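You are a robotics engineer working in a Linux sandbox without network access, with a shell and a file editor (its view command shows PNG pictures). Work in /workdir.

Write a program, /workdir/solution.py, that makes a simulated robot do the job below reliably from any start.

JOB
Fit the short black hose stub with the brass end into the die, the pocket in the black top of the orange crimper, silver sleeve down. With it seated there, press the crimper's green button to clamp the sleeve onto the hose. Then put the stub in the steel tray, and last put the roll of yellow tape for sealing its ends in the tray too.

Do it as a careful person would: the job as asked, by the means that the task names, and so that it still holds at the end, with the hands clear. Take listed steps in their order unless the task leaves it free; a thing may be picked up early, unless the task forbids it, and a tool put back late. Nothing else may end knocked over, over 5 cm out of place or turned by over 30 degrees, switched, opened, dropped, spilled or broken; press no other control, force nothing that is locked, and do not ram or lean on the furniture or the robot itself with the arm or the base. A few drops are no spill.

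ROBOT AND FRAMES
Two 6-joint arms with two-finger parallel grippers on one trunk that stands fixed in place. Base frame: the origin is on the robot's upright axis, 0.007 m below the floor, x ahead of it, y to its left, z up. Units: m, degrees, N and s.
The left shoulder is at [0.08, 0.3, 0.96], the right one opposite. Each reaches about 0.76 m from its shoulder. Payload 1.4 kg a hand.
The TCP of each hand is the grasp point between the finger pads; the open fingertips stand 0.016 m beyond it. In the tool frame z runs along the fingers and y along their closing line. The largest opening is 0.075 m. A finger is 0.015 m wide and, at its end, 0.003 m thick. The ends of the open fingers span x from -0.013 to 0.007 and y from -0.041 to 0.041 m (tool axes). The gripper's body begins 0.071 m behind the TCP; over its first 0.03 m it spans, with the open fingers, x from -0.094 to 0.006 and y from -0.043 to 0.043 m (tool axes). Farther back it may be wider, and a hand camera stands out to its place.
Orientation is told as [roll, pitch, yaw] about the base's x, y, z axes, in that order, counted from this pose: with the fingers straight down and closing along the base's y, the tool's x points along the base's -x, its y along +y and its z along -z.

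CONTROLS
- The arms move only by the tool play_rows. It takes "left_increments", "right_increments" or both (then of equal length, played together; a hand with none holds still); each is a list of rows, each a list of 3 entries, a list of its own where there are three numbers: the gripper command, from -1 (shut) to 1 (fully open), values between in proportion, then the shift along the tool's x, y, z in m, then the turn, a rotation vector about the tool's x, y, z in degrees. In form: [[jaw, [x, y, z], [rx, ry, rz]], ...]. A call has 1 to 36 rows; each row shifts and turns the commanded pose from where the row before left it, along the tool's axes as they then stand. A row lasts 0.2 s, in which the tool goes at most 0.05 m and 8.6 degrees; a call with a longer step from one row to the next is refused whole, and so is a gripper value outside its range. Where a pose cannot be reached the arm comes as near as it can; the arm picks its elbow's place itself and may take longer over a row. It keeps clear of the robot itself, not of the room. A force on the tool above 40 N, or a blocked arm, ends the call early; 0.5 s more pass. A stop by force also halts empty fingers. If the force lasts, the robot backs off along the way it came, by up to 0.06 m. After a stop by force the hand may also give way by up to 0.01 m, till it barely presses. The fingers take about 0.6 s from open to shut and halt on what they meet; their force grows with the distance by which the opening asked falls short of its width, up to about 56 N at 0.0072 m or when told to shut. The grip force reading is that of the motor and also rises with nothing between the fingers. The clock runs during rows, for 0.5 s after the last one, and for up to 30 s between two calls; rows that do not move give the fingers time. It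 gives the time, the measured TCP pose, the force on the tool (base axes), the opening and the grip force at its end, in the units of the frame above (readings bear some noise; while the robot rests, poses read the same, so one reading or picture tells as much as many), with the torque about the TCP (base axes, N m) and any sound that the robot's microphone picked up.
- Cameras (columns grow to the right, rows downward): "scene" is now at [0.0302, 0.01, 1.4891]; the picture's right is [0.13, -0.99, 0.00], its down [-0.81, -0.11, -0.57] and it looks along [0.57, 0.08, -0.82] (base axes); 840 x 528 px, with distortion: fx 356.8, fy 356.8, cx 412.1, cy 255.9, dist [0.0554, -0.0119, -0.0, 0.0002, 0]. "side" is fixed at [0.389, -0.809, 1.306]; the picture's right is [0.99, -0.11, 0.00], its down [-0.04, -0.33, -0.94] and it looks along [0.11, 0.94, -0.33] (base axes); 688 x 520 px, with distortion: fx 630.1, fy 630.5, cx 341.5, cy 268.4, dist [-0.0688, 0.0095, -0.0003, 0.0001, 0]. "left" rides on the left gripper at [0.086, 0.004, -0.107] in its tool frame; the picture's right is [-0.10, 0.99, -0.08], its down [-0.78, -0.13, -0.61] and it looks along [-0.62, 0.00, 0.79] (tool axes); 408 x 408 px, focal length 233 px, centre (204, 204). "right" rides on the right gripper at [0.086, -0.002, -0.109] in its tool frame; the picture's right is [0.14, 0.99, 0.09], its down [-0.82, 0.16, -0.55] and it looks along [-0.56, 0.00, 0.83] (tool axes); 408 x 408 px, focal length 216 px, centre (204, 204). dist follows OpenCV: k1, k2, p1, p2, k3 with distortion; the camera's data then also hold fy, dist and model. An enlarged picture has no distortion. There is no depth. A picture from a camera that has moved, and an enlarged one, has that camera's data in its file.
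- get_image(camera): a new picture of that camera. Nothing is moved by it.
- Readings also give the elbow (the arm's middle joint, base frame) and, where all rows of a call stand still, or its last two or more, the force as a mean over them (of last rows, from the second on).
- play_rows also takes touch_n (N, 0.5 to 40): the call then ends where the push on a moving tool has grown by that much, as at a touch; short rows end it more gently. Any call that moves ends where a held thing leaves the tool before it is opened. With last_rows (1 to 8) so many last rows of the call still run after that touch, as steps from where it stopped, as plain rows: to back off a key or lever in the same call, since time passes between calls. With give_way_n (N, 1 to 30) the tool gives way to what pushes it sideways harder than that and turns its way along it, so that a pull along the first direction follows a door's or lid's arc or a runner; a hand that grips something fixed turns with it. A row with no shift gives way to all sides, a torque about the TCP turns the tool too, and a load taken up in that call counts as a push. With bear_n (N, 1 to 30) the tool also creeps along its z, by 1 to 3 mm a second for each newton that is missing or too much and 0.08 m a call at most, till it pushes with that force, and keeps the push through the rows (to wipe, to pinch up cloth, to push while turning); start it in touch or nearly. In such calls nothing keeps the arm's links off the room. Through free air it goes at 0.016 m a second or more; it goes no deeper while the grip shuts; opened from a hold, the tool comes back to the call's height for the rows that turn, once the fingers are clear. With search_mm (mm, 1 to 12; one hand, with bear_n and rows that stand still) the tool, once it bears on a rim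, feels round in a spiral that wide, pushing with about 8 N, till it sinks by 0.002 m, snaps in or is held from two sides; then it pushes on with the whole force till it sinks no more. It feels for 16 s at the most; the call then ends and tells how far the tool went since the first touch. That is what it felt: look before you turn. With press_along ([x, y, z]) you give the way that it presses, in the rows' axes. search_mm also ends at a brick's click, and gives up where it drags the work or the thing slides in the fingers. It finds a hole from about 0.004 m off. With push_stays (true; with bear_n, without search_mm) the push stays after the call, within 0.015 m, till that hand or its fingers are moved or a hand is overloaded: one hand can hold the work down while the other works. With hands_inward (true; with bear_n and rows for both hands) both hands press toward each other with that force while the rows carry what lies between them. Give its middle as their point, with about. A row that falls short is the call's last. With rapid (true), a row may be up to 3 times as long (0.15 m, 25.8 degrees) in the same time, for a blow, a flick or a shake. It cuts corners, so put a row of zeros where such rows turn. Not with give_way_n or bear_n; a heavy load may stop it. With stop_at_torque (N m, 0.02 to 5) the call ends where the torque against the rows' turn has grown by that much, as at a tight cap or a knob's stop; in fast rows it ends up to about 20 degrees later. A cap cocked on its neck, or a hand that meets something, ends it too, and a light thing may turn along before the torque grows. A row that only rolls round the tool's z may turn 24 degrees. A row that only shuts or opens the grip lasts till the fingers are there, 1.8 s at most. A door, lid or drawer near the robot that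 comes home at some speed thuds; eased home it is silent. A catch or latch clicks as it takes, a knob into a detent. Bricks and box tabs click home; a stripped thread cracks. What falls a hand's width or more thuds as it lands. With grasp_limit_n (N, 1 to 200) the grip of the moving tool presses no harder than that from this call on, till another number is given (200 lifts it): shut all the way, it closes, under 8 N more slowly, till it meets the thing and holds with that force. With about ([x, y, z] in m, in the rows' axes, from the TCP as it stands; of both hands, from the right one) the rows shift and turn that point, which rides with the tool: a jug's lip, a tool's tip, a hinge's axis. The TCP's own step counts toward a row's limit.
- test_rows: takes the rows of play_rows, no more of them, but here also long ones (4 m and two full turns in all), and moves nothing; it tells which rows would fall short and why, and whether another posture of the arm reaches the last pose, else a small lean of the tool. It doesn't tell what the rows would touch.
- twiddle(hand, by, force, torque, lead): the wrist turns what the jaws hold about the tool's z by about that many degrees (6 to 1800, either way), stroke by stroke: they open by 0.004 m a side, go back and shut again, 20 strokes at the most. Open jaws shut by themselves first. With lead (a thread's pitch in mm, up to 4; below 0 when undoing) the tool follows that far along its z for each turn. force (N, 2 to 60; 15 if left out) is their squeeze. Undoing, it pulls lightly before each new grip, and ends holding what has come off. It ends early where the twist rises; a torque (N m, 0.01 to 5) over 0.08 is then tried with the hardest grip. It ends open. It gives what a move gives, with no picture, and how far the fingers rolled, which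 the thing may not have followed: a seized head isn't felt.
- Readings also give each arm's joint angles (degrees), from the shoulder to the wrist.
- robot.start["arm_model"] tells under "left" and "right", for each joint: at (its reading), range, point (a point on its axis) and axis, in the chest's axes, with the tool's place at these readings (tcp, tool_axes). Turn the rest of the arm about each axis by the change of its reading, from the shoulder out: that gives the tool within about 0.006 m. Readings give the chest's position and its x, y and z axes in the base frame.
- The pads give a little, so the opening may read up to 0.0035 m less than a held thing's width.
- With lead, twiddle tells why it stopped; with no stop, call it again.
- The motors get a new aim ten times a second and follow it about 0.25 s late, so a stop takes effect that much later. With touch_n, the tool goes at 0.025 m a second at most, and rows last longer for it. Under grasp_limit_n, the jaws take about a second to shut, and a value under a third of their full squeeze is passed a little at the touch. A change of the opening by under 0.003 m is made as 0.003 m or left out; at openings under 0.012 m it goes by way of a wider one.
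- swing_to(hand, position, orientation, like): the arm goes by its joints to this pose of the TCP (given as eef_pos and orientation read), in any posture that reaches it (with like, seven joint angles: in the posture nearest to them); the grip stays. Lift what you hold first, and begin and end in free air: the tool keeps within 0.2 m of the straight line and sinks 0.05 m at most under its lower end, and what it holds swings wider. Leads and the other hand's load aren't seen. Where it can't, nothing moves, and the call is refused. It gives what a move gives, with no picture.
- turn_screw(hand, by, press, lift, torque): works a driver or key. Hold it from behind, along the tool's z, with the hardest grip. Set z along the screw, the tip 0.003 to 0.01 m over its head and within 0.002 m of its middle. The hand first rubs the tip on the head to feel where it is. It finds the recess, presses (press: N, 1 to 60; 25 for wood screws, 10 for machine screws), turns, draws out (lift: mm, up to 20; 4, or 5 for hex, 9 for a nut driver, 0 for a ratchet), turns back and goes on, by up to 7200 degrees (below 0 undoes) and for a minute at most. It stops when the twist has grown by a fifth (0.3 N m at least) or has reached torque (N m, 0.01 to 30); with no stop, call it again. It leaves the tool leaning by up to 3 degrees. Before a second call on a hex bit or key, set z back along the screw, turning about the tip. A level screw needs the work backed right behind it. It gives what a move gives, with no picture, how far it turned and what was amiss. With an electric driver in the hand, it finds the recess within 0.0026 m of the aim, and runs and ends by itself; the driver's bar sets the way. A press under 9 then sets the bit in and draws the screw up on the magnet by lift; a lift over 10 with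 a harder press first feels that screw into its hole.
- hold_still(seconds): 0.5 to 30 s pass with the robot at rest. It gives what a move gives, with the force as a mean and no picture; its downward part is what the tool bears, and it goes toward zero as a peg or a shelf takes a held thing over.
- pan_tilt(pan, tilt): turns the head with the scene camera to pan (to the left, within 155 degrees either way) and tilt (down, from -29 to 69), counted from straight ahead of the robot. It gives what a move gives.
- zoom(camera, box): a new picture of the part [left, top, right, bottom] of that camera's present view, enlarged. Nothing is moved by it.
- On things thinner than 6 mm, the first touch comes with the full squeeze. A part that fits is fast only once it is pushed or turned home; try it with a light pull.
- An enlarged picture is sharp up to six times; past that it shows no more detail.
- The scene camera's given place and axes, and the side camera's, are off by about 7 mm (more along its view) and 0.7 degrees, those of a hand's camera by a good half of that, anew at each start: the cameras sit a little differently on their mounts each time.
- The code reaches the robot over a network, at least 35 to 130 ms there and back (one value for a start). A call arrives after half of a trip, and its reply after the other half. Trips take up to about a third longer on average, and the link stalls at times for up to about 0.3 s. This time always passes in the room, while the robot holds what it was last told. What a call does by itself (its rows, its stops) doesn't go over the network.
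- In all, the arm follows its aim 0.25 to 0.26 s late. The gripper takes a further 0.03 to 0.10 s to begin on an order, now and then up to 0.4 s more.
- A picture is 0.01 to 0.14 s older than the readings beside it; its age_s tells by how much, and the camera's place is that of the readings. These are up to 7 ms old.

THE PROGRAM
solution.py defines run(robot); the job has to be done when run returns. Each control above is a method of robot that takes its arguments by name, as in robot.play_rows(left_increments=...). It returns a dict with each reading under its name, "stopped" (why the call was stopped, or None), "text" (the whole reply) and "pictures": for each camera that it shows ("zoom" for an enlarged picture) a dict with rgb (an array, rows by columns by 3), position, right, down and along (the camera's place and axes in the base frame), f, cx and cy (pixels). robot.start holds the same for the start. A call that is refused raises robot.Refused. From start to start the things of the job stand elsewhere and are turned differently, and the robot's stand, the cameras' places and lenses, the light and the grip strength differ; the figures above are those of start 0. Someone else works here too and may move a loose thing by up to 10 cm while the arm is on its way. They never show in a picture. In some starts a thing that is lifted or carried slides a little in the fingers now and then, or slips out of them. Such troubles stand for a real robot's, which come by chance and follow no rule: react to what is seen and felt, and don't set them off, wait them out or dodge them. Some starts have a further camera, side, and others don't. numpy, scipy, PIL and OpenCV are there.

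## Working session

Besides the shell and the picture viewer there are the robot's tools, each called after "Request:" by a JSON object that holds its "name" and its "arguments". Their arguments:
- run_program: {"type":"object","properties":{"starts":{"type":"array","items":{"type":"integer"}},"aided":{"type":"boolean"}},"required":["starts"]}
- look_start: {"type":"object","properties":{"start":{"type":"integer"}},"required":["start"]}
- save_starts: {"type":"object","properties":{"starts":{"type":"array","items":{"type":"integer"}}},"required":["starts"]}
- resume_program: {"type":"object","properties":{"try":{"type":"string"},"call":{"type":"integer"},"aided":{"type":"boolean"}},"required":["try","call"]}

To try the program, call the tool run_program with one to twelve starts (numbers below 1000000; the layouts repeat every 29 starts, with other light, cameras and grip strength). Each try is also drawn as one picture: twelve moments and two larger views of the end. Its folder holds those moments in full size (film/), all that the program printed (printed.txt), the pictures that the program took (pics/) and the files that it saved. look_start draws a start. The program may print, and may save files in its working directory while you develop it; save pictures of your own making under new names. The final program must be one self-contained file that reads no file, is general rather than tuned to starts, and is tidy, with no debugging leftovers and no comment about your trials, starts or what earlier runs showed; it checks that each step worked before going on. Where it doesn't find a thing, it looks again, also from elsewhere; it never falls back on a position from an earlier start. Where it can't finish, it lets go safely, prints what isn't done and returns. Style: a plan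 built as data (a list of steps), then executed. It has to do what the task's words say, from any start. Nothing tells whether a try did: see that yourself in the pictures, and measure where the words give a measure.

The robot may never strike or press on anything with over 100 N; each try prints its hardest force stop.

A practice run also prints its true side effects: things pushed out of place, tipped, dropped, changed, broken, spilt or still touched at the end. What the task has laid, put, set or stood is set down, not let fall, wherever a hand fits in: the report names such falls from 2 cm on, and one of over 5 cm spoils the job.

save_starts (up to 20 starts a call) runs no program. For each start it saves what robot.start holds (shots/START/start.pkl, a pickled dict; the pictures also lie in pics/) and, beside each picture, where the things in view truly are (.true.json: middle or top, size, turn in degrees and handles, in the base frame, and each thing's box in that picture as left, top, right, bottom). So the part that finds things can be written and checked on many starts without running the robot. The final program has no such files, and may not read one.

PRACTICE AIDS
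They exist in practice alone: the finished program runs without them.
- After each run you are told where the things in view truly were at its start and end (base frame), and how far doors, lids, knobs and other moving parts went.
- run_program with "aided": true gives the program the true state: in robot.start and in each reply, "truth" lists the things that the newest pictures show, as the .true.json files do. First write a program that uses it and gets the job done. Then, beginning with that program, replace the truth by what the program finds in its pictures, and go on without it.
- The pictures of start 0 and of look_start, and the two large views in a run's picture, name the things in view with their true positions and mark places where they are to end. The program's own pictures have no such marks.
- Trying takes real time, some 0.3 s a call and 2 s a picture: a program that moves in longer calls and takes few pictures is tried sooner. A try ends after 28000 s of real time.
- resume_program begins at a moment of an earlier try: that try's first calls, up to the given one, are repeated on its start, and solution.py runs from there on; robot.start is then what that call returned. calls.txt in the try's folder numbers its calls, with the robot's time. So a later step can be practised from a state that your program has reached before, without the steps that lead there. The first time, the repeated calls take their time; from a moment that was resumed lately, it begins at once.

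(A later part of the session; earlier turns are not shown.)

```bash
cd /workdir && ls && wc -l src/*.py && cat mk.sh && cat src/a_head.py src/h_job.py
```

```text
__pycache__
cal.py
calf.py
cand.pkl
dev.py
devwrap.py
drops.py
e1.py
e10.py
e11.py
e2.py
e3.py
e4.py
e5.py
e6.py
e7.py
e8.py
e9.py
ed.py
fake.py
fr.npy
kin0.py
lib0.py
m1.py
mk.sh
mont.py
p1.py
p2.py
p3.py
p4.py
p5.py
p6.py
p7.py
pics
runs
s9.py
sh.sh
shots
solution.py
src
src_bak1
start0
summ.py
t.py
t1.py
t10.py
t11.py
t12.py
t13.py
t14.py
t15.py
t16.py
t17.py
t2.py
t3.py
t4.py
t5.py
t6.py
t7.py
t8.py
t9.py
v
vl.py
  100 src/a_head.py
  140 src/b_view.py
  161 src/c_crimper.py
  154 src/d_stub.py
  136 src/e_things.py
   72 src/f_arm.py
   58 src/ff_kinds.py
  244 src/g_robot.py
  108 src/gg_room.py
  810 src/h_job.py
 1983 total
#!/bin/sh
cd /workdir; cat src/*.py $1 devwrap.py > solution.py && python3 -m py_compile solution.py && wc -l solution.py
"""Crimp the hose stub, then lay it and the roll of tape in the steel tray.

The bolted-down crimper is the common reference: every camera that sees it is
placed against it, which takes out the errors of the camera mounts and of the
arms' readings. Lengths are in metres, angles in degrees.
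"""
import collections
import contextlib
import functools
import itertools

import cv2
import numpy as np
from scipy import ndimage
from scipy.optimize import differential_evolution, least_squares
from scipy.spatial import ConvexHull
from scipy.spatial.transform import Rotation


class Trouble(Exception):
    """A step did not work."""


# ------------------------------------------------------------------ geometry

UP = np.array([0.0, 0.0, 1.0])
FINGERS_DOWN = np.diag([-1.0, 1.0, -1.0])


def norm(v):
    return np.linalg.norm(v, axis=-1)


def unit(v):
    v = np.asarray(v, float)
    return v / np.maximum(norm(v), 1e-12)[..., None]


def flat(v):
    return np.asarray(v) * [1.0, 1.0, 0.0]


def bearing(v):
    return np.degrees(np.arctan2(v[1], v[0]))


def rot(axis, degrees):
    c, s = np.cos(np.radians(degrees)), np.sin(np.radians(degrees))
    if axis == "x":
        return np.array([[1, 0, 0], [0, c, -s], [0, s, c]])
    if axis == "y":
        return np.array([[c, 0, s], [0, 1, 0], [-s, 0, c]])
    return np.array([[c, -s, 0], [s, c, 0], [0, 0, 1]])


def turn(vector):
    return cv2.Rodrigues(np.radians(np.asarray(vector, float)))[0]


def turn_vector(matrix):
    return Rotation.from_matrix(matrix).as_rotvec(degrees=True)


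def tool_axes(pitch, yaw):
    """Fingers raised by pitch from straight down toward yaw, closing level."""
    return rot("z", yaw) @ rot("y", -pitch) @ FINGERS_DOWN


class Pose:
    """A frame: origin p and axes R (as columns)."""

    def __init__(self, p, R):
        self.p, self.R = np.array(p, float), np.array(R, float)

    def out(self, local):
        return np.asarray(local) @ self.R.T + self.p

    def into(self, points):
        return (np.asarray(points) - self.p) @ self.R

    def shifted(self, by):
        return Pose(self.p + by, self.R)

    def inverse(self):
        return Pose(-self.p @ self.R, self.R.T)

    def __matmul__(self, other):
        return Pose(self.out(other.p), self.R @ other.R)


def turn_between(a, b):
    """The least turn that takes one direction to another."""
    return turn(unit(np.cross(a, b)) * np.degrees(np.arccos(np.clip(a @ b, -1, 1))))


def axis_pose(origin, axis):
    """A frame of a round thing, with z along its axis."""
    axis = unit(axis)
    side = unit(np.cross(axis, np.eye(3)[np.argmin(np.abs(axis))]))
    return Pose(origin, np.column_stack([side, np.cross(axis, side), axis]))


# ----------------------------------------------------------------------- job

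USUAL_BENCH_HEIGHT = 0.88
HEAD_AIMS = [(8, 48), (-15, 44), (30, 46), (8, 36)]
SIGHTING_POSES = {
    "right": [((-0.33, -0.10, 0.24), 35, 0), ((-0.25, -0.14, 0.24), 65, 0), ((-0.30, -0.20, 0.26), 50, 20)],
    "left": [((-0.29, 0.25, 0.24), 35, -35), ((-0.20, 0.24, 0.25), 55, -50), ((-0.28, 0.30, 0.28), 45, -45)],
}
WATCHING_POSES = [((-0.20, 0.27, 0.25), 50, -55), ((-0.25, 0.27, 0.27), 45, -45)]
WAITING_POSES = {"right": ((-0.20, -0.14, 0.19), 60, -10), "left": ((-0.22, 0.50, 0.19), 60, 10)}
TRAY_MATCH, CRIMPER_MATCH = 0.48, 0.55
FAINT = 0.8    # share of a thing's matching score that will do where it is expected


class Job:
    """The robot and what it knows of the bench."""

    def __init__(self, robot):
        self.link = Link(robot)
        self.head = Head(self.link)
        self.left, self.right = self.arms = Arm(self.link, "left"), Arm(self.link, "right")
        self.crimper = self.holder = self.tray = self.drill_press = None
        self.lying = {STUB: None, TAPE: None}
        self.first_view = None   # the picture of the bench before anything was touched
        self.tray_view = None    # the picture in which the tray was last found
        self.watch = None        # correction of the left camera's pose while it watches the die
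        self.press = None        # pose of the hand that holds the button in
        STUB.sleeve_radius = SLEEVE_RADIUS

    @property
    def bench(self):
        return self.crimper.p[2]

    def other(self, arm):
        return self.right if arm is self.left else self.left

    def carrier(self):
        return next((arm for arm in self.arms if arm.holds()), None)

    def free_arms(self):
        return [arm for arm in self.arms if not arm.holds()]

    def crimper_corners(self):
        return self.crimper.out(np.vstack([part.corners for part in CRIMPER]))

    def sockets(self):
        """The floors of the die and of the holder's cups."""
        cups = [self.holder.out([0, y, 0.005]) for y in CUP_PLACES if self.holder is not None]
        return [self.crimper.out(UP * DIE_FLOOR), *cups]

    def beside_crimper(self, arm, point, pitch, yaw):
        """A pose given in the crimper's frame, drawn toward the arm till it is in reach."""
        pose = self.crimper @ Pose(point, tool_axes(pitch, yaw))
        for _ in range(40):
            if arm.spare_reach(pose) > 0.02:
                return pose
            pose = pose.shifted(0.01 * unit(flat(arm.base - pose.p)))
        raise Trouble(f"the {arm.hand} arm cannot come near the crimper")

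    def room(self, without=None):
        boxes = [(self.crimper, part.corners.min(0), part.corners.max(0)) for part in CRIMPER[:4]]
        boxes += [(self.holder, *corners) for corners in HOLDER_BOXES]
        boxes += [(pose, kind.shape.min(0), kind.shape.max(0))
                  for kind, pose in self.lying.items() if kind is not without]
        x, y = TRAY_HALF
        for low, high in (((-x, -y), (x, 0.004 - y)), ((-x, y - 0.004), (x, y)),
                          ((-x, -y), (0.004 - x, y)), ((x - 0.004, -y), (x, y))):
            boxes.append((self.tray, [*low, 0], [*high, TRAY_RIM]))
        if self.drill_press is not None:
            boxes.append((self.crimper, *self.drill_press))
        return Room(self.bench, [box for box in boxes if box[0] is not None])

    def move(self, arm, goal):
        if arm is self.left:
            self.watch = None
        move(arm, self.room(), goal)

    def park(self, *arms):
        for arm in arms:
            if norm(arm.pose().p - parked(arm).p) > 0.04:
                self.move(arm, parked(arm))


def round_arm(arm, outward, reach, height, pitch):
    """A pose that points away from the arm's base, swung outward from straight ahead."""
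    yaw = outward * arm.side
    return Pose(arm.base + rot("z", yaw) @ [reach, 0, height], tool_axes(pitch, yaw))


def parked(arm):
    return round_arm(arm, 45, 0.28, 0.16, 45)


def stub_ends(stub):
    return along_stub(stub, np.array([0, STUB_LENGTH]))


# ------------------------------------------------------------ steps: set-up

def check_hand_cameras(job):
    for arm in job.arms:
        now = arm.pose()
        arm.travel(Pose([min(now.p[0], 0.3), now.p[1], max(now.p[2], 1.0)], now.R))
        best = 0.3
        for outward, pitch in ((0, 80), (-20, 95), (0, 60)):
            arm.travel(round_arm(arm, outward, 0.32, 0.2, pitch))
            tips = [[0.007, y, z] for y in (-0.045, 0.045) for z in (FINGERTIP, -0.03)]
            view = arm.look(arm.pose().out(tips), 0.08)
            view.pose = arm.given_mount
            mount, fit = fit_mount(view, arm.opening())
            if fit > best:
                arm.mount, best = mount, fit
            if best > 0.5:
                break
        arm.travel(parked(arm))


def find_crimper(job):
    for aim in HEAD_AIMS:
        job.crimper = guess_crimper(job.head.turn_to(*aim), USUAL_BENCH_HEIGHT)
        if job.crimper is None:
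            continue
        view = job.head.look(job.crimper_corners(), 0.06)
        if align_to_crimper(view, job.crimper, 0.06, 5.0) > CRIMPER_MATCH:
            seen = view.given @ view.pose.inverse() @ job.crimper
            level = Pose(seen.p, rot("z", bearing(seen.R[:, 0])))
            job.head.correction = view.given.inverse() @ level @ job.crimper.inverse() @ view.pose
            job.crimper = level
            return
    raise Trouble("the crimper is not to be seen")


def calibrate_arms(job):
    for arm in job.arms:
        for place in SIGHTING_POSES[arm.hand]:
            if len(arm.sightings) < 2:
                arm.travel(job.beside_crimper(arm, *place))
                view = arm.look(job.crimper_corners())
                if align_to_crimper(view, job.crimper, 0.02, 5.0) > CRIMPER_MATCH:
                    arm.learn(view, job.crimper.out(UP * DIE_FLOOR))
        arm.travel(parked(arm))
        if not arm.sightings:
            raise Trouble(f"the {arm.hand} hand's camera does not make out the crimper")


# ----------------------------------------------------- steps: finding things

def overviews(job):
    """Pictures of the bench with the arms out of the way: as the head stands, then with it turned."""
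    job.park(*job.free_arms())
    home = job.head.aim
    yield job.head.look()
    for aim in HEAD_AIMS[1:]:
        view = job.head.turn_to(*aim)
        job.head.turn_to(*home)
        yield view


def locate_tray(job):
    for view in overviews(job):
        job.drill_press = job.drill_press or find_drill_press(view, job.crimper)
        tray, score = find_tray(view, job.crimper.out([-0.15, 0.25, 0]), 0.45)
        if score > TRAY_MATCH:
            job.tray, job.tray_view, job.first_view = tray, view, job.first_view or view
            return
    raise Trouble("the tray is not to be seen")


def locate_tape(job):
    job.lying[TAPE] = None
    for view in overviews(job):
        tape, score = find_tape(view, job.bench)
        if score > TAPE.match / 2:
            tape, (score,) = fit_tape([job.head.look(square(tape.p, 0.06))], tape, [0.004, 0.004, 0.0005], 1.0)
            if score > TAPE.match:
                job.lying[TAPE] = tape
                return
    raise Trouble("the roll of tape is not to be seen")


def views_of(job, stub):
    """Pictures of a stub's place: by the head, unless the stub points at it, then by each hand from well above."""
    if STUB.shows_in(job.head.whole, stub):
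        yield job.head.look(stub_ends(stub), 0.08)
    for arm in sorted(job.arms, key=lambda arm: norm(stub.p - arm.base)):
        offset = along_stub(stub, HOSE_MIDDLE) - arm.base
        reach = np.clip(norm(flat(offset)) - 0.2, 0.25, 0.45)
        job.move(arm, round_arm(arm, bearing(offset) * arm.side, reach, job.bench + 0.25 - arm.base[2], 35))
        view = arm.look(stub_ends(stub), 0.3)
        job.park(arm)
        yield view


def locate_stub(job):
    """Try what looks like the stub, then the sockets in which it may lean toward the head, till two views agree."""
    job.lying[STUB] = None
    for overview in overviews(job):
        leaning = [axis_pose(socket, UP + 1.5 * unit(overview.pose.p - socket)) for socket in job.sockets()]
        for guess in stub_likenesses(overview, job.crimper, job.first_view) + leaning:
            looks = views_of(job, guess)
            views = [next(looks)]
            likeness, (score,) = fit_stub(views, guess, 0.01, 10.0, bare=True)
            if score < FAINT * STUB.match:
                continue
            for view, agreement in zip(looks, (1.0, FAINT)):
                views.append(view)
                stub, scores = find_stub(views, likeness, job.bench)
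                if max(scores) > STUB.match and sorted(scores)[-2] > agreement * STUB.match:
                    job.lying[STUB] = stub
                    return
    raise Trouble("the hose stub is not to be seen")


def survey_bench(job):
    locate_tray(job)
    with contextlib.suppress(Trouble):    # till its turn comes, the roll matters only as an obstacle
        locate_tape(job)
    locate_stub(job)
    if job.holder is None and lean_of(job.lying[STUB]) < 15:
        job.holder = find_holder(job.first_view, job.crimper, job.lying[STUB])


# ------------------------------------------------- taking up and setting down

def shortfall(value, wanted, scale):
    return (max(wanted - value, 0) / scale) ** 2


def awkwardness(arm, pose):
    """A drawback for a wrist that is bent or rolled far, and for a stretched elbow."""
    joints, reach = arm.solve(pose)
    return (shortfall(-joints[3], -55, 25) + (joints[4] / 60) ** 2 + (joints[5] / 300) ** 2
            + shortfall(reach, 0.028, 0.02))


def resting(pose, points, height):
    """The pose, raised or lowered till the lowest of its points is at that height."""
    return pose.shifted(UP * (height - pose.out(points)[:, 2].min()))


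def check_hold(arm):
    if not arm.holds():
        raise Trouble(f"the {arm.kind.name} slipped out of the fingers")


def see_load(arm):
    """Measure how a load sits in the fingers, by the hand's own camera; gives how far it has slid."""
    check_hold(arm)
    kind, hand = arm.kind, arm.pose()
    guess = seen = hand @ arm.load
    view = arm.look(guess.out(kind.shape), 0.25)
    to_beat = FAINT * kind.match if kind.shows_in(view, guess) else np.inf
    for shift, lean in ((0.004, 3.0), (0.012, 12.0)):
        fit, (score,) = kind.fit([view], guess, shift, lean)
        if score > to_beat and norm(flat(fit.into(hand.p))) < FINGERTIP + 0.002:
            seen, to_beat = fit, score + 0.03
    arm.load = hand.inverse() @ seen
    return norm(seen.out(kind.shape) - guess.out(kind.shape)).max()


def take(job, arm, kind, grasp):
    """Grip a thing, correcting the planned grasp by the hand's camera on the way in, and lift it."""
    thing, back = job.lying[kind], way_back(job, grasp)
    in_die = is_seated(job, thing)
    job.park(job.other(arm))
    arm.grip(kind.opening)
    job.move(arm, grasp.shifted(0.06 * back))
    job.lying[kind] = None
    if in_die:
        grasp, thing = grasp.shifted(arm.offset_at_die), thing.shifted(arm.offset_at_die)
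    for distance in (0.045, kind.near, kind.near):
        arm.go(grasp.shifted(distance * back), 0.01, 0.004)
        view = arm.look(thing.out(kind.shape), 0.2)
        if not kind.shows_in(view, thing):
            continue
        seen, (score,) = kind.fit([view], thing, 0.006, 0.5 if in_die else 2.0)
        shift = seen.out(thing.into(grasp.p)) - grasp.p
< truncated lines 457-605 >
...e bench is in reach")
    set_down(job, arm, place)


def in_tray(job, kind, pose):
    places = job.tray.into(pose.out(kind.shape))
    return np.all(np.abs(places[:, :2]) < TRAY_HALF + 0.005) and places[:, 2].mean() < TRAY_RIM


def lay_in_tray(job):
    """Set the load down in the tray; False if the hand that has it does not reach."""
    arm = job.carrier()
    if arm is None:
        raise Trouble("it slipped out of the fingers")
    place = hover_over(job, arm, plan_tray_place)
    if place is not None:
        set_down(job, arm, place)
    return place is not None


# ------------------------------------------------------------ steps: the die

GRASP_LEVEL = 0.095
GRASP_PITCH = 80.0


def stub_grasp(around, pitch, level, beyond):
    """A hand's pose in the stub's frame; with a pitch below 0 its camera is at the brass end."""
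    axes = tool_axes(pitch, around)
    return Pose(UP * level - beyond * axes[:, 2], axes)


def grasp_drawback(job, arm, hand, beyond):
    """Counts against fingers near the bench or the brass, a shallow grip and a camera that sees the stub end on."""
    stub = job.lying[STUB]
    clearance = (stub @ hand).out(fingertips(STUB.width))[:, 2].min() - stub.out(STUB.shape)[:, 2].min()
    brass = hand.into(UP * BRASS_START)
    broadside = norm(flat(unit(hand.out(arm.mount.p) - UP * HOSE_MIDDLE)))
    return (shortfall(clearance, 0.001, 0.0015) + shortfall(max(brass @ FINGER_BACK, brass[0] + 0.01), 0.026, 0.005)
            + (beyond / 0.006) ** 2 + shortfall(broadside, END_ON + 0.1, 0.25) + awkwardness(arm, stub @ hand))


def plan_die_grasp(job, arm):
    """A grasp in which the stub can go straight on into the die."""
    room, shapes = job.room(STUB), hand_shapes(STUB.opening)

    def option(around, pitch, level, beyond):
        hand = stub_grasp(around, pitch, level, beyond)
        seated = over_die(job, hand.inverse(), DIE_FLOOR)
        at_die = (lean_of(seated @ hand.inverse()) / 4) ** 2 + shortfall(room.leeway(shapes, seated).min(), 0.7, 0.3)
        unusual = ((pitch - GRASP_PITCH) / 14) ** 2 + ((level - GRASP_LEVEL) / 0.02) ** 2
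        return job.lying[STUB] @ hand, grasp_drawback(job, arm, hand, beyond) + at_die + unusual

    return choose_pose(arm, room, shapes, option, [(-200, 200), (60, 98), (0.085, 0.11), (0, 0.009)])


def plan_stub_grasp(job, arm):
    """Any good grasp on the hose."""
    def option(around, pitch, level, beyond):
        pitch += np.copysign(40, pitch)
        hand = stub_grasp(around, pitch, level, beyond)
        return job.lying[STUB] @ hand, (grasp_drawback(job, arm, hand, beyond)
                                        + ((abs(pitch) - 90) / 25) ** 2 + ((level - 0.08) / 0.03) ** 2)

    bounds = [(-200, 200), (-100, 100), (0.052, 0.112), (0, 0.011)]
    return choose_pose(arm, job.room(STUB), hand_shapes(STUB.opening), option, bounds, -0.5)


def hardship(taker, stub):
    """A drawback for a lying stub that this arm cannot well take with its camera toward the sleeve."""
    pose = stub @ stub_grasp(bearing(-stub.R.T @ UP), 90, GRASP_LEVEL, 0.006)
    return np.sqrt(awkwardness(taker, pose) + shortfall(taker.spare_reach(pose), 0.05, 0.015))


def turn_stub_over(job, arm, taker):
    """Lay the stub on the bench so that the taker gets a good grasp of it."""
    lay_on_bench(job, arm, functools.partial(hardship, taker))
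    locate_stub(job)


def over_die(job, load, height):
    """The pose that holds the stub upright over the die, the hand turned out of the head's view."""
    arm = job.right
    foot = job.crimper.out(UP * height)
    spare = 0.73 - norm(flat(foot - arm.base - arm.error[6:9]))
    foot = foot + np.clip(spare / 6, -0.002, 0) * job.crimper.R[:, 0]
    axes = tool_axes(GRASP_PITCH, arm.facing(foot) + np.clip(spare * 500, 0, 15))
    axes = turn_between(axes @ load.R[:, 2], UP) @ axes
    return tilted_into_reach(arm, Pose(foot - axes @ load.p, axes), foot, 0.002)


def suits_die(job, arm):
    """Whether a hand holds the stub so that it can seat it."""
    if arm is not job.right or arm.load.R[0, 2] > -0.6:
        return False
    pose = over_die(job, arm.load, DIE_FLOOR)
    return arm.spare_reach(pose) > -0.002 and job.room().leeway(hand_shapes(STUB.opening), pose).min() > 0


def pick_up_stub(job):
    for _ in range(5):
        arm = job.carrier()
        if arm is not None and suits_die(job, arm):
            return
        if arm is not None:
            turn_stub_over(job, arm, job.right)
        if job.lying[STUB] is None:
            survey_bench(job)
        grasp = plan_die_grasp(job, job.right).pose
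        if grasp is None:
            take_with_either_hand(job, STUB, plan_stub_grasp, left_handicap=5.0)
        else:
            take(job, job.right, STUB, grasp)
    raise Trouble("no grasp suits the die")


def watch_die(job):
    """Set the left hand's camera up as a second view of the die."""
    for place in WATCHING_POSES:
        if job.watch is None:
            job.move(job.left, job.beside_crimper(job.left, *place))
            view = job.left.look(job.crimper_corners())
            if align_to_crimper(view, job.crimper, 0.006, 1.5) > CRIMPER_MATCH:
                job.watch = view.given.inverse() @ view.pose
    if job.watch is None:
        raise Trouble("the left hand's camera does not make out the crimper")


def watch_stub(job, guess):
    """The pose of the stub at the die, from the head's and the left hand's cameras."""
    aside = job.left.look(stub_ends(guess), 0.1)
    aside.pose = aside.given @ job.watch
    views = [job.head.look(stub_ends(guess), 0.06), aside]
    for view in views:
        hide_hand(view, job.right)
    for shift, lean in ((0.006, 3.0), (0.015, 8.0)):
        stub, scores = fit_stub(views, guess, shift, lean)
        if np.mean(scores) > STUB.match:
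            return stub
    raise Trouble("the stub is not to be made out at the die")


def is_seated(job, stub):
    foot = job.crimper.into(stub.p)
    return np.abs(foot[:2]).max() < 0.01 and abs(foot[2] - DIE_FLOOR) < 0.006


def seat_stub(job):
    arm = job.right

    def lower_to(height):
        aim = over_die(job, arm.load, height)
        foot = aim.out(arm.load.p)
        if height > DIE_RIM:
            arm.go(aim, 0.008)
        else:
            arm.slide(aim, 0.005)
        check_hold(arm)
        stub = watch_stub(job, arm.pose() @ arm.load)
        arm.load = arm.pose().inverse() @ stub
        return stub.p - foot

    try:
        watch_die(job)
        see_load(arm)
        job.move(arm, over_die(job, arm.load, DIE_RIM + 0.045))
        see_load(arm)
        gripped = along_stub(arm.load, GRASP_LEVEL)
        for height, tolerance in ((DIE_RIM + 0.03, 0.008), (DIE_RIM + 0.008, 0.0022)):
            for _ in range(5):
                if norm(flat(lower_to(height))) < tolerance:
                    break
        if lower_to(DIE_RIM - 0.016)[2] > 0.011:
            raise Trouble("the sleeve caught on the die's edge")
        for depth in (0.006, 0.01):
            lower_to(DIE_FLOOR - depth)
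            if is_seated(job, arm.pose() @ arm.load):
                job.lying[STUB] = arm.pose() @ arm.load
                arm.offset_at_die = arm.pose().out(gripped) - along_stub(job.lying[STUB], GRASP_LEVEL)
                let_go(job, arm, STUB.opening)
                return
        raise Trouble("the stub did not go home in the die")
    finally:
        if arm.holds():
            foot = arm.aimed().out(arm.load.p)
            arm.slide(raised(arm, arm.aimed(), max(job.bench + DIE_RIM + 0.045 - foot[2], 0), foot), 0.01)


def check_seat(job):
    expected, job.lying[STUB] = job.lying[STUB], None
    stub = watch_stub(job, expected)
    job.lying[STUB] = stub
    if not is_seated(job, stub) or lean_of(stub) > 5:
        raise Trouble("the stub does not stand straight in the die")


# --------------------------------------------------------- steps: the button

SHUT_TIP = np.array([0.001, 0.0, FINGERTIP])
CLAMPING_TRAVEL = 0.009


def face_button(job):
    """Bring the shut fingertips in front of the button."""
    arm, inward = job.right, job.crimper.R[:, 0]
    face = job.crimper.out(BUTTON_FACE + [0.006, 0, 0.002])

    def option(pitch, yaw, roll):
        axes = job.crimper.R @ tool_axes(pitch, yaw) @ rot("z", roll)
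        return Pose(face - axes @ SHUT_TIP, axes), ((90 - pitch) / 50) ** 2 + (yaw / 25) ** 2

    job.press = choose_pose(arm, job.room(), hand_shapes(0.0), option, [(45, 80), (-20, 20), (-100, -50)]).pose
    if job.press is None:
        raise Trouble("the button is out of reach")
    arm.grip(0)
    job.move(arm, job.press.shifted(-0.05 * inward))
    arm.go(job.press.shifted(-0.02 * inward))


def press_button(job):
    """Hold the button in till the jaw has been seen to clamp the sleeve."""
    arm, inward = job.right, job.crimper.R[:, 0]
    die = square(job.crimper.out([0, -0.04, DIE_RIM]), 0.05)
    at_rest = job.head.look(die)

    def clamps(seconds):
        job.link.call("hold_still", seconds=seconds)
        return jaw_travel(at_rest, job.head.look(die), job.crimper) > CLAMPING_TRAVEL

    for depth in (0.002, 0.007, 0.013, 0.02, 0.028):
        free = arm.slide(job.press.shifted(depth * inward), 0.004)
        clamped = clamps(1.0) and clamps(3.0)
        if clamped or not free:
            break
    arm.slide(job.press.shifted(-0.05 * inward), 0.012)
    if not clamped:
        raise Trouble("the jaw did not close on the sleeve")
    STUB.sleeve_radius = CRIMPED_RADIUS


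# ----------------------------------------------------------- steps: the tray

def plan_tray_grasp(job, arm):
    """A grasp of the stub, with the cost of laying it in the tray on top."""
    grasp = plan_stub_grasp(job, arm)
    if grasp.pose is None:
        return grasp
    place = plan_tray_place(job, arm, STUB, grasp.pose.inverse() @ job.lying[STUB])
    return Choice(grasp.pose, grasp.cost + min(place.cost, 40))


def take_stub(job):
    if job.carrier() is None:
        if job.lying[STUB] is None:
            survey_bench(job)
        take_with_either_hand(job, STUB, plan_tray_grasp)


def lay_stub_in_tray(job):
    if not lay_in_tray(job):
        arm = job.carrier()
        turn_stub_over(job, arm, job.other(arm))
        raise Trouble("the other hand has to take it on")


def see_stub_in_tray(job):
    """The stub's pose if the head's camera shows it flat on the tray's floor, else None."""
    view = job.head.look(square(job.tray.p, 0.16))
    for likeness in stub_likenesses(view, job.crimper, job.first_view):
        foot, top = view.at_height(view.pixels(stub_ends(likeness)), job.bench + TRAY_FLOOR + STUB_RADIUS)
        if abs(norm(top - foot) - STUB_LENGTH) < 0.008:
            stub, (score,) = fit_stub([view], axis_pose(foot, top - foot), [0.004, 0.004, 0.001], 1.0, bare=True)
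            if score > STUB.match and in_tray(job, STUB, stub):
                return stub
    return None


def check_stub_in_tray(job):
    locate_tray(job)
    job.lying[STUB] = see_stub_in_tray(job)
    if job.lying[STUB] is None:
        locate_stub(job)
        if not in_tray(job, STUB, job.lying[STUB]):
            raise Trouble("the stub is not in the tray")


def plan_tape_grasp(job, arm):
    """A grasp across the roll, with a tilt that will do over the tray as well."""
    room = job.room(TAPE)

    def option(heading, tilt, x, y, heading_in_tray):
        axes = tool_axes(tilt, 0)
        hand = resting(Pose(axes @ [0.002, 0, -0.006], axes), fingertips(FULL_OPENING), 0.0025)
        spot = Pose(job.tray.out([x, y, TRAY_FLOOR]), rot("z", heading_in_tray))
        grasp = job.lying[TAPE] @ Pose(np.zeros(3), rot("z", heading)) @ hand
        crowding = shortfall(room.gaps(spot.out(TAPE.shape)).min(), 0.014, 0.007)
        return grasp, spot @ hand, crowding + (tilt / 80) ** 2 + awkwardness(arm, grasp) + awkwardness(arm, spot @ hand)

    bounds = [(-140, 140), (0, 50), (-0.07, 0.07), (-0.03, 0.03), (-140, 140)]
    return choose_pose(arm, room, hand_shapes(FULL_OPENING), option, bounds, -0.2)


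def pick_up_tape(job):
    if job.carrier() is None:
        locate_tray(job)
        locate_tape(job)
        take_with_either_hand(job, TAPE, plan_tape_grasp)


def lay_tape_in_tray(job):
    if not lay_in_tray(job):
        lay_on_bench(job, job.carrier())
        raise Trouble("it has to be gripped anew")


def check_tape_in_tray(job):
    locate_tray(job)
    locate_tape(job)
    if not in_tray(job, TAPE, job.lying[TAPE]):
        raise Trouble("the roll is not in the tray")


def clear_hands(job):
    """Set down whatever is still held and bring both hands to the sides."""
    arm = job.carrier()
    if arm is not None:
        lay_on_bench(job, arm)
    job.park(*job.arms)


# ---------------------------------------------------------------------- plan

Step = collections.namedtuple("Step", "name action tries resume")

PLAN = [
    Step("check the hands' cameras", check_hand_cameras, 2, check_hand_cameras),
    Step("find the crimper", find_crimper, 2, find_crimper),
    Step("calibrate the arms", calibrate_arms, 2, calibrate_arms),
    Step("find the tray, the tape and the stub", survey_bench, 2, survey_bench),
    Step("pick up the stub", pick_up_stub, 6, pick_up_stub),
    Step("seat the stub in the die", seat_stub, 6, pick_up_stub),
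    Step("bring the hand to the button", face_button, 4, face_button),
    Step("see that the stub is seated", check_seat, 4, pick_up_stub),
    Step("press the green button", press_button, 3, face_button),
    Step("see that the stub stayed seated", check_seat, 3, pick_up_stub),
    Step("take the clamped stub", take_stub, 6, take_stub),
    Step("lay the stub in the tray", lay_stub_in_tray, 6, take_stub),
    Step("see that the stub is in the tray", check_stub_in_tray, 4, take_stub),
    Step("pick up the tape", pick_up_tape, 7, pick_up_tape),
    Step("lay the tape in the tray", lay_tape_in_tray, 6, pick_up_tape),
    Step("see that the tape is in the tray", check_tape_in_tray, 4, pick_up_tape),
    Step("clear the hands", clear_hands, 3, clear_hands),
]


def execute(job, plan):
    """Do the steps in turn, going back where one fails; gives those that are left undone."""
    actions = [step.action for step in plan]
    failures = collections.Counter()
    index = 0
    while index < len(plan):
        step = plan[index]
        try:
            step.action(job)
        except (Trouble, ValueError, cv2.error) as trouble:
            print(f"Could not {step.name}: {trouble}.")
            failures[step] += 1
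            if failures[step] >= step.tries:
                break
            index = actions.index(step.resume)
        else:
            print(f"Done: {step.name}.")
            index += 1
    return plan[index:]


def run(robot):
    job = Job(robot)
    undone = execute(job, PLAN)
    if undone:
        print("Not done: " + "; ".join(step.name for step in undone) + ".")
        if job.crimper is not None:
            execute(job, PLAN[-1:])
```

```bash
cd /workdir && cat t14.py && ls runs | tail -15 && python3 t14.py 28
```

```text
exec(open('dev.py').read())
A=[]
for d in rundirs(int(sys.argv[1])):
    C=[c for c in cases(d,'fit_stub')][-1]
    v=unpack(C['args'],d)[0][0];s,sc=unpack(C['result'],d)
    S=StubsInView(v,s.p[None],s.R[None,:,2],.0006)
    p=v.pixels(along_stub(s,.025));k=v.f/v.depth(s.p)*.035
    im=cv2.resize(cv2.getRectSubPix(bgr(v),(int(2*k),int(2*k)),tuple(map(float,p))),(200,200),interpolation=cv2.INTER_CUBIC)
    cv2.putText(im,d.split('start')[1]+' %.2f %.2f'%(S.sleeve_flanks(SLEEVE_RADIUS)[0],S.sleeve_flanks(CRIMPED_RADIUS)[0]),(2,14),0,.45,(0,255,255));A.append(im)
while len(A)%4:A.append(0*im)
cv2.imwrite('/tmp/h.png',np.vstack([np.hstack(A[i:i+4]) for i in range(0,len(A),4)]))
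027_start87
027_start88
027_start90
027_start91
027_start92
028_start116
028_start117
028_start118
028_start119
028_start120
028_start121
028_start122
028_start123
028_start124
028_start125
```

View /tmp/h.png

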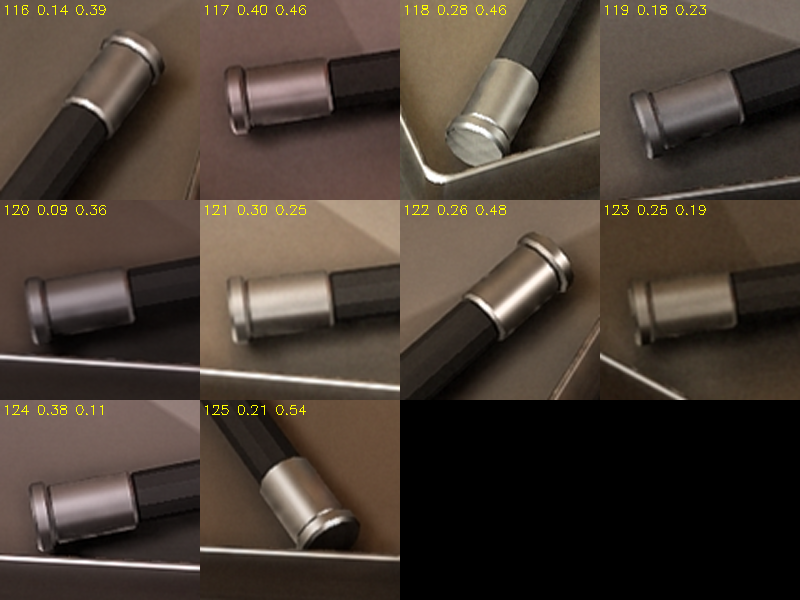

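```bash
cd /workdir && sed -n 250,420p src/h_job.py
```

```text
    check_hold(arm)
    kind, hand = arm.kind, arm.pose()
    guess = seen = hand @ arm.load
    view = arm.look(guess.out(kind.shape), 0.25)
    to_beat = FAINT * kind.match if kind.shows_in(view, guess) else np.inf
    for shift, lean in ((0.004, 3.0), (0.012, 12.0)):
        fit, (score,) = kind.fit([view], guess, shift, lean)
        if score > to_beat and norm(flat(fit.into(hand.p))) < FINGERTIP + 0.002:
            seen, to_beat = fit, score + 0.03
    arm.load = hand.inverse() @ seen
    return norm(seen.out(kind.shape) - guess.out(kind.shape)).max()


def take(job, arm, kind, grasp):
    """Grip a thing, correcting the planned grasp by the hand's camera on the way in, and lift it."""
    thing, back = job.lying[kind], way_back(job, grasp)
    in_die = is_seated(job, thing)
    job.park(job.other(arm))
    arm.grip(kind.opening)
    job.move(arm, grasp.shifted(0.06 * back))
    job.lying[kind] = None
    if in_die:
        grasp, thing = grasp.shifted(arm.offset_at_die), thing.shifted(arm.offset_at_die)
    for distance in (0.045, kind.near, kind.near):
        arm.go(grasp.shifted(distance * back), 0.01, 0.004)
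        view = arm.look(thing.out(kind.shape), 0.2)
        if not kind.shows_in(view, thing):
            continue
        seen, (score,) = kind.fit([view], thing, 0.006, 0.5 if in_die else 2.0)
        shift = seen.out(thing.into(grasp.p)) - grasp.p
        if in_die:    # with the sleeve hidden, the picture does not tell the distance
            ray = unit(along_stub(seen, BRASS_START) - view.pose.p)
            shift -= ray * (shift @ ray)
        if score < FAINT * kind.match or norm(shift) > 0.025:
            arm.slide(grasp.shifted(0.06 * back))
            raise Trouble(f"the {kind.name} is no longer where it was")
        grasp, thing = grasp.shifted(shift), thing.shifted(shift)
        arm.go(grasp.shifted(distance * back), 0.01, 0.003)
        if distance == kind.near and norm(shift) < 0.007:
            break
    arm.slide(grasp, 0.006)
    if not kind.gripped[0] < arm.grip(0, kind.force) < kind.gripped[1]:
        let_go(job, arm, kind.opening)
        raise Trouble(f"the fingers missed the {kind.name}")
    arm.kind, arm.load = kind, arm.pose().inverse() @ thing
    arm.follow([raised(arm, grasp, rise, thing.p) for rise in np.arange(0.01, 0.071, 0.01)])
    see_load(arm)


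def take_with_either_hand(job, kind, plan_grasp, left_handicap=0.0):
    """Take a thing with the hand that has the better grasp."""
    grasps = {arm: plan_grasp(job, arm) for arm in job.arms}
    arm = min(job.arms, key=lambda arm: grasps[arm].cost + left_handicap * (arm is job.left))
    if grasps[arm].pose is None:
        job.lying[kind] = None
        raise Trouble(f"the {kind.name} is out of reach")
    take(job, arm, kind, grasps[arm].pose)


def tilted_into_reach(arm, pose, pivot, spare):
    """The pose, tilted back about a point till the arm has that much reach to spare."""
    for tilt in range(25):
        back = turn(-tilt * rot("z", arm.facing(pivot))[:, 1])
        tilted = Pose(pivot + back @ (pose.p - pivot), back @ pose.R)
        joints, reach = arm.solve(tilted)
        if reach > spare and joints[3] < JOINT_HIGH[3] - 2:
            return tilted
    return pose


def raised(arm, pose, rise, pivot):
    """The pose lifted without stretching the elbow further, as the readings drift when it is nearly straight."""
    spare = np.clip(arm.solve(pose)[1] - 0.002, 0.002, 0.03)
    return tilted_into_reach(arm, pose.shifted(UP * rise), pivot + UP * rise, spare)


def way_back(job, pose):
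    """The direction in which a hand leaves what it has held: backward, and near the bench also upward."""
    return unit(UP * (pose.p[2] < job.bench + 0.06) - pose.R[:, 2])


def let_go(job, arm, opening):
    """Hand the load's weight over, open the fingers and draw them back."""
    arm.load = None
    arm.stay()
    arm.slide(arm.aimed())
    arm.grip(opening)
    arm.slide(arm.aimed().shifted(0.06 * way_back(job, arm.aimed())), 0.012)


def plan_place(job, arm, kind, load, area, half, drawback):
    """A hand's pose in which its load rests on a level area with these half sides."""
    points = load.out(kind.shape)
    hand = Pose(points.mean(0), kind.resting_axes(load)).inverse()
    lowest = np.vstack([fingertips(kind.width), points])

    def option(x, y, heading, roll, incline):
        axes = rot("z", heading) @ rot("y", incline * 7) @ rot("x", roll * kind.roll)
        pose = resting(area @ Pose([x, y, 0], axes) @ hand, lowest, area.p[2])
        inset = (half - np.abs(area.into(pose.out(points))[:, :2])).min()
        return pose, (shortfall(inset, 0.022, 0.008) + 0.6 * (roll ** 2 + incline ** 2)
                      + awkwardness(arm, pose) + drawback(pose @ load))

    bounds = [*((0.03 - side, side - 0.03) for side in half), (-200, 200), (-1, 1), (-1, 1)]
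    return choose_pose(arm, job.room(kind), hand_shapes(kind.opening, points), option, bounds, -0.2)


def plan_tray_place(job, arm, kind, load):
    def crowding(thing):
        """Counts against leaving no corner of the tray free."""
        spots = job.tray.out(square(0, np.array([0.068, 0.028, 0])))
        return shortfall(norm(flat(spots[:, None] - thing.out(kind.shape))).min(1).max(), 0.063, 0.02)

    return plan_place(job, arm, kind, load, job.tray.shifted(UP * TRAY_FLOOR), TRAY_HALF, crowding)


def hover_over(job, arm, plan):
    """Carry a load over its place, planning that anew till neither the load nor the tray has moved."""
    job.park(job.other(arm))
    only_hidden = False
    for _ in range(5):
        check_hold(arm)
        place = plan(job, arm, arm.kind, arm.load).pose
        if place is None:
            return None
        job.move(arm, raised(arm, place, 0.07, place.p))
        arm.go(raised(arm, place, 0.05, place.p), 0.01, 0.004)
        if see_load(arm) < 0.007:
            if only_hidden or tray_has_stayed(job.tray_view, job.head.look(), job.tray):
                return place
            job.move(arm, job.beside_crimper(arm, *WAITING_POSES[arm.hand]))
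            only_hidden = follow_tray(job) < 0.008
    raise Trouble(f"the tray or the {arm.kind.name} does not keep still")


def follow_tray(job):
    """Find the tray anew, with what lies in it; gives how far it has moved."""
    contents = [kind for kind, pose in job.lying.items() if pose is not None and in_tray(job, kind, pose)]
    before, corners = job.tray, square(0, np.r_[TRAY_HALF, 0])
    locate_tray(job)
    if job.tray.R[:, 0] @ before.R[:, 0] < 0:
        job.tray = job.tray @ Pose(np.zeros(3), rot("z", 180))
    for kind in contents:
        job.lying[kind] = job.tray @ before.inverse() @ job.lying[kind]
    return norm(job.tray.out(corners) - before.out(corners)).max()


def set_down(job, arm, place):
    """Lower a hovering load till it is borne, and let go if it lies flat."""
    kind, guess = arm.kind, arm.pose() @ arm.load
    view = job.head.look(guess.out(kind.shape), 0.05)
    hide_hand(view, arm)
    seen, (score,) = kind.fit([view], guess, [0.006, 0.006, 0.003], 1.0)
    if score > kind.match:
        place = place.shifted(flat((guess.out(kind.shape) - seen.out(kind.shape)).mean(0)))
    arm.go(raised(arm, place, 0.04, place.p), 0.01, 0.003)
    for height in (0.012, -0.004, -0.009, -0.014, -0.02):
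        if not arm.slide(raised(arm, place, height, place.p), 0.005) or arm.pose().p[2] > place.p[2] + height + 0.006:
            break
    see_load(arm)
    laid = arm.pose() @ arm.load
    if laid.out(kind.shape)[:, 2].max() > job.bench + kind.resting_height:
        arm.slide(raised(arm, place, 0.07, place.p), 0.012)
        raise Trouble(f"the {kind.name} came down on something")
    let_go(job, arm, kind.opening)
    job.lying[kind] = laid


def plan_bench_place(job, arm, kind, load, drawback):
    """A place on the free strip of the bench in front of the crimper."""
    strip = job.crimper @ Pose([-0.185, 0.13, 0], np.eye(3))
```

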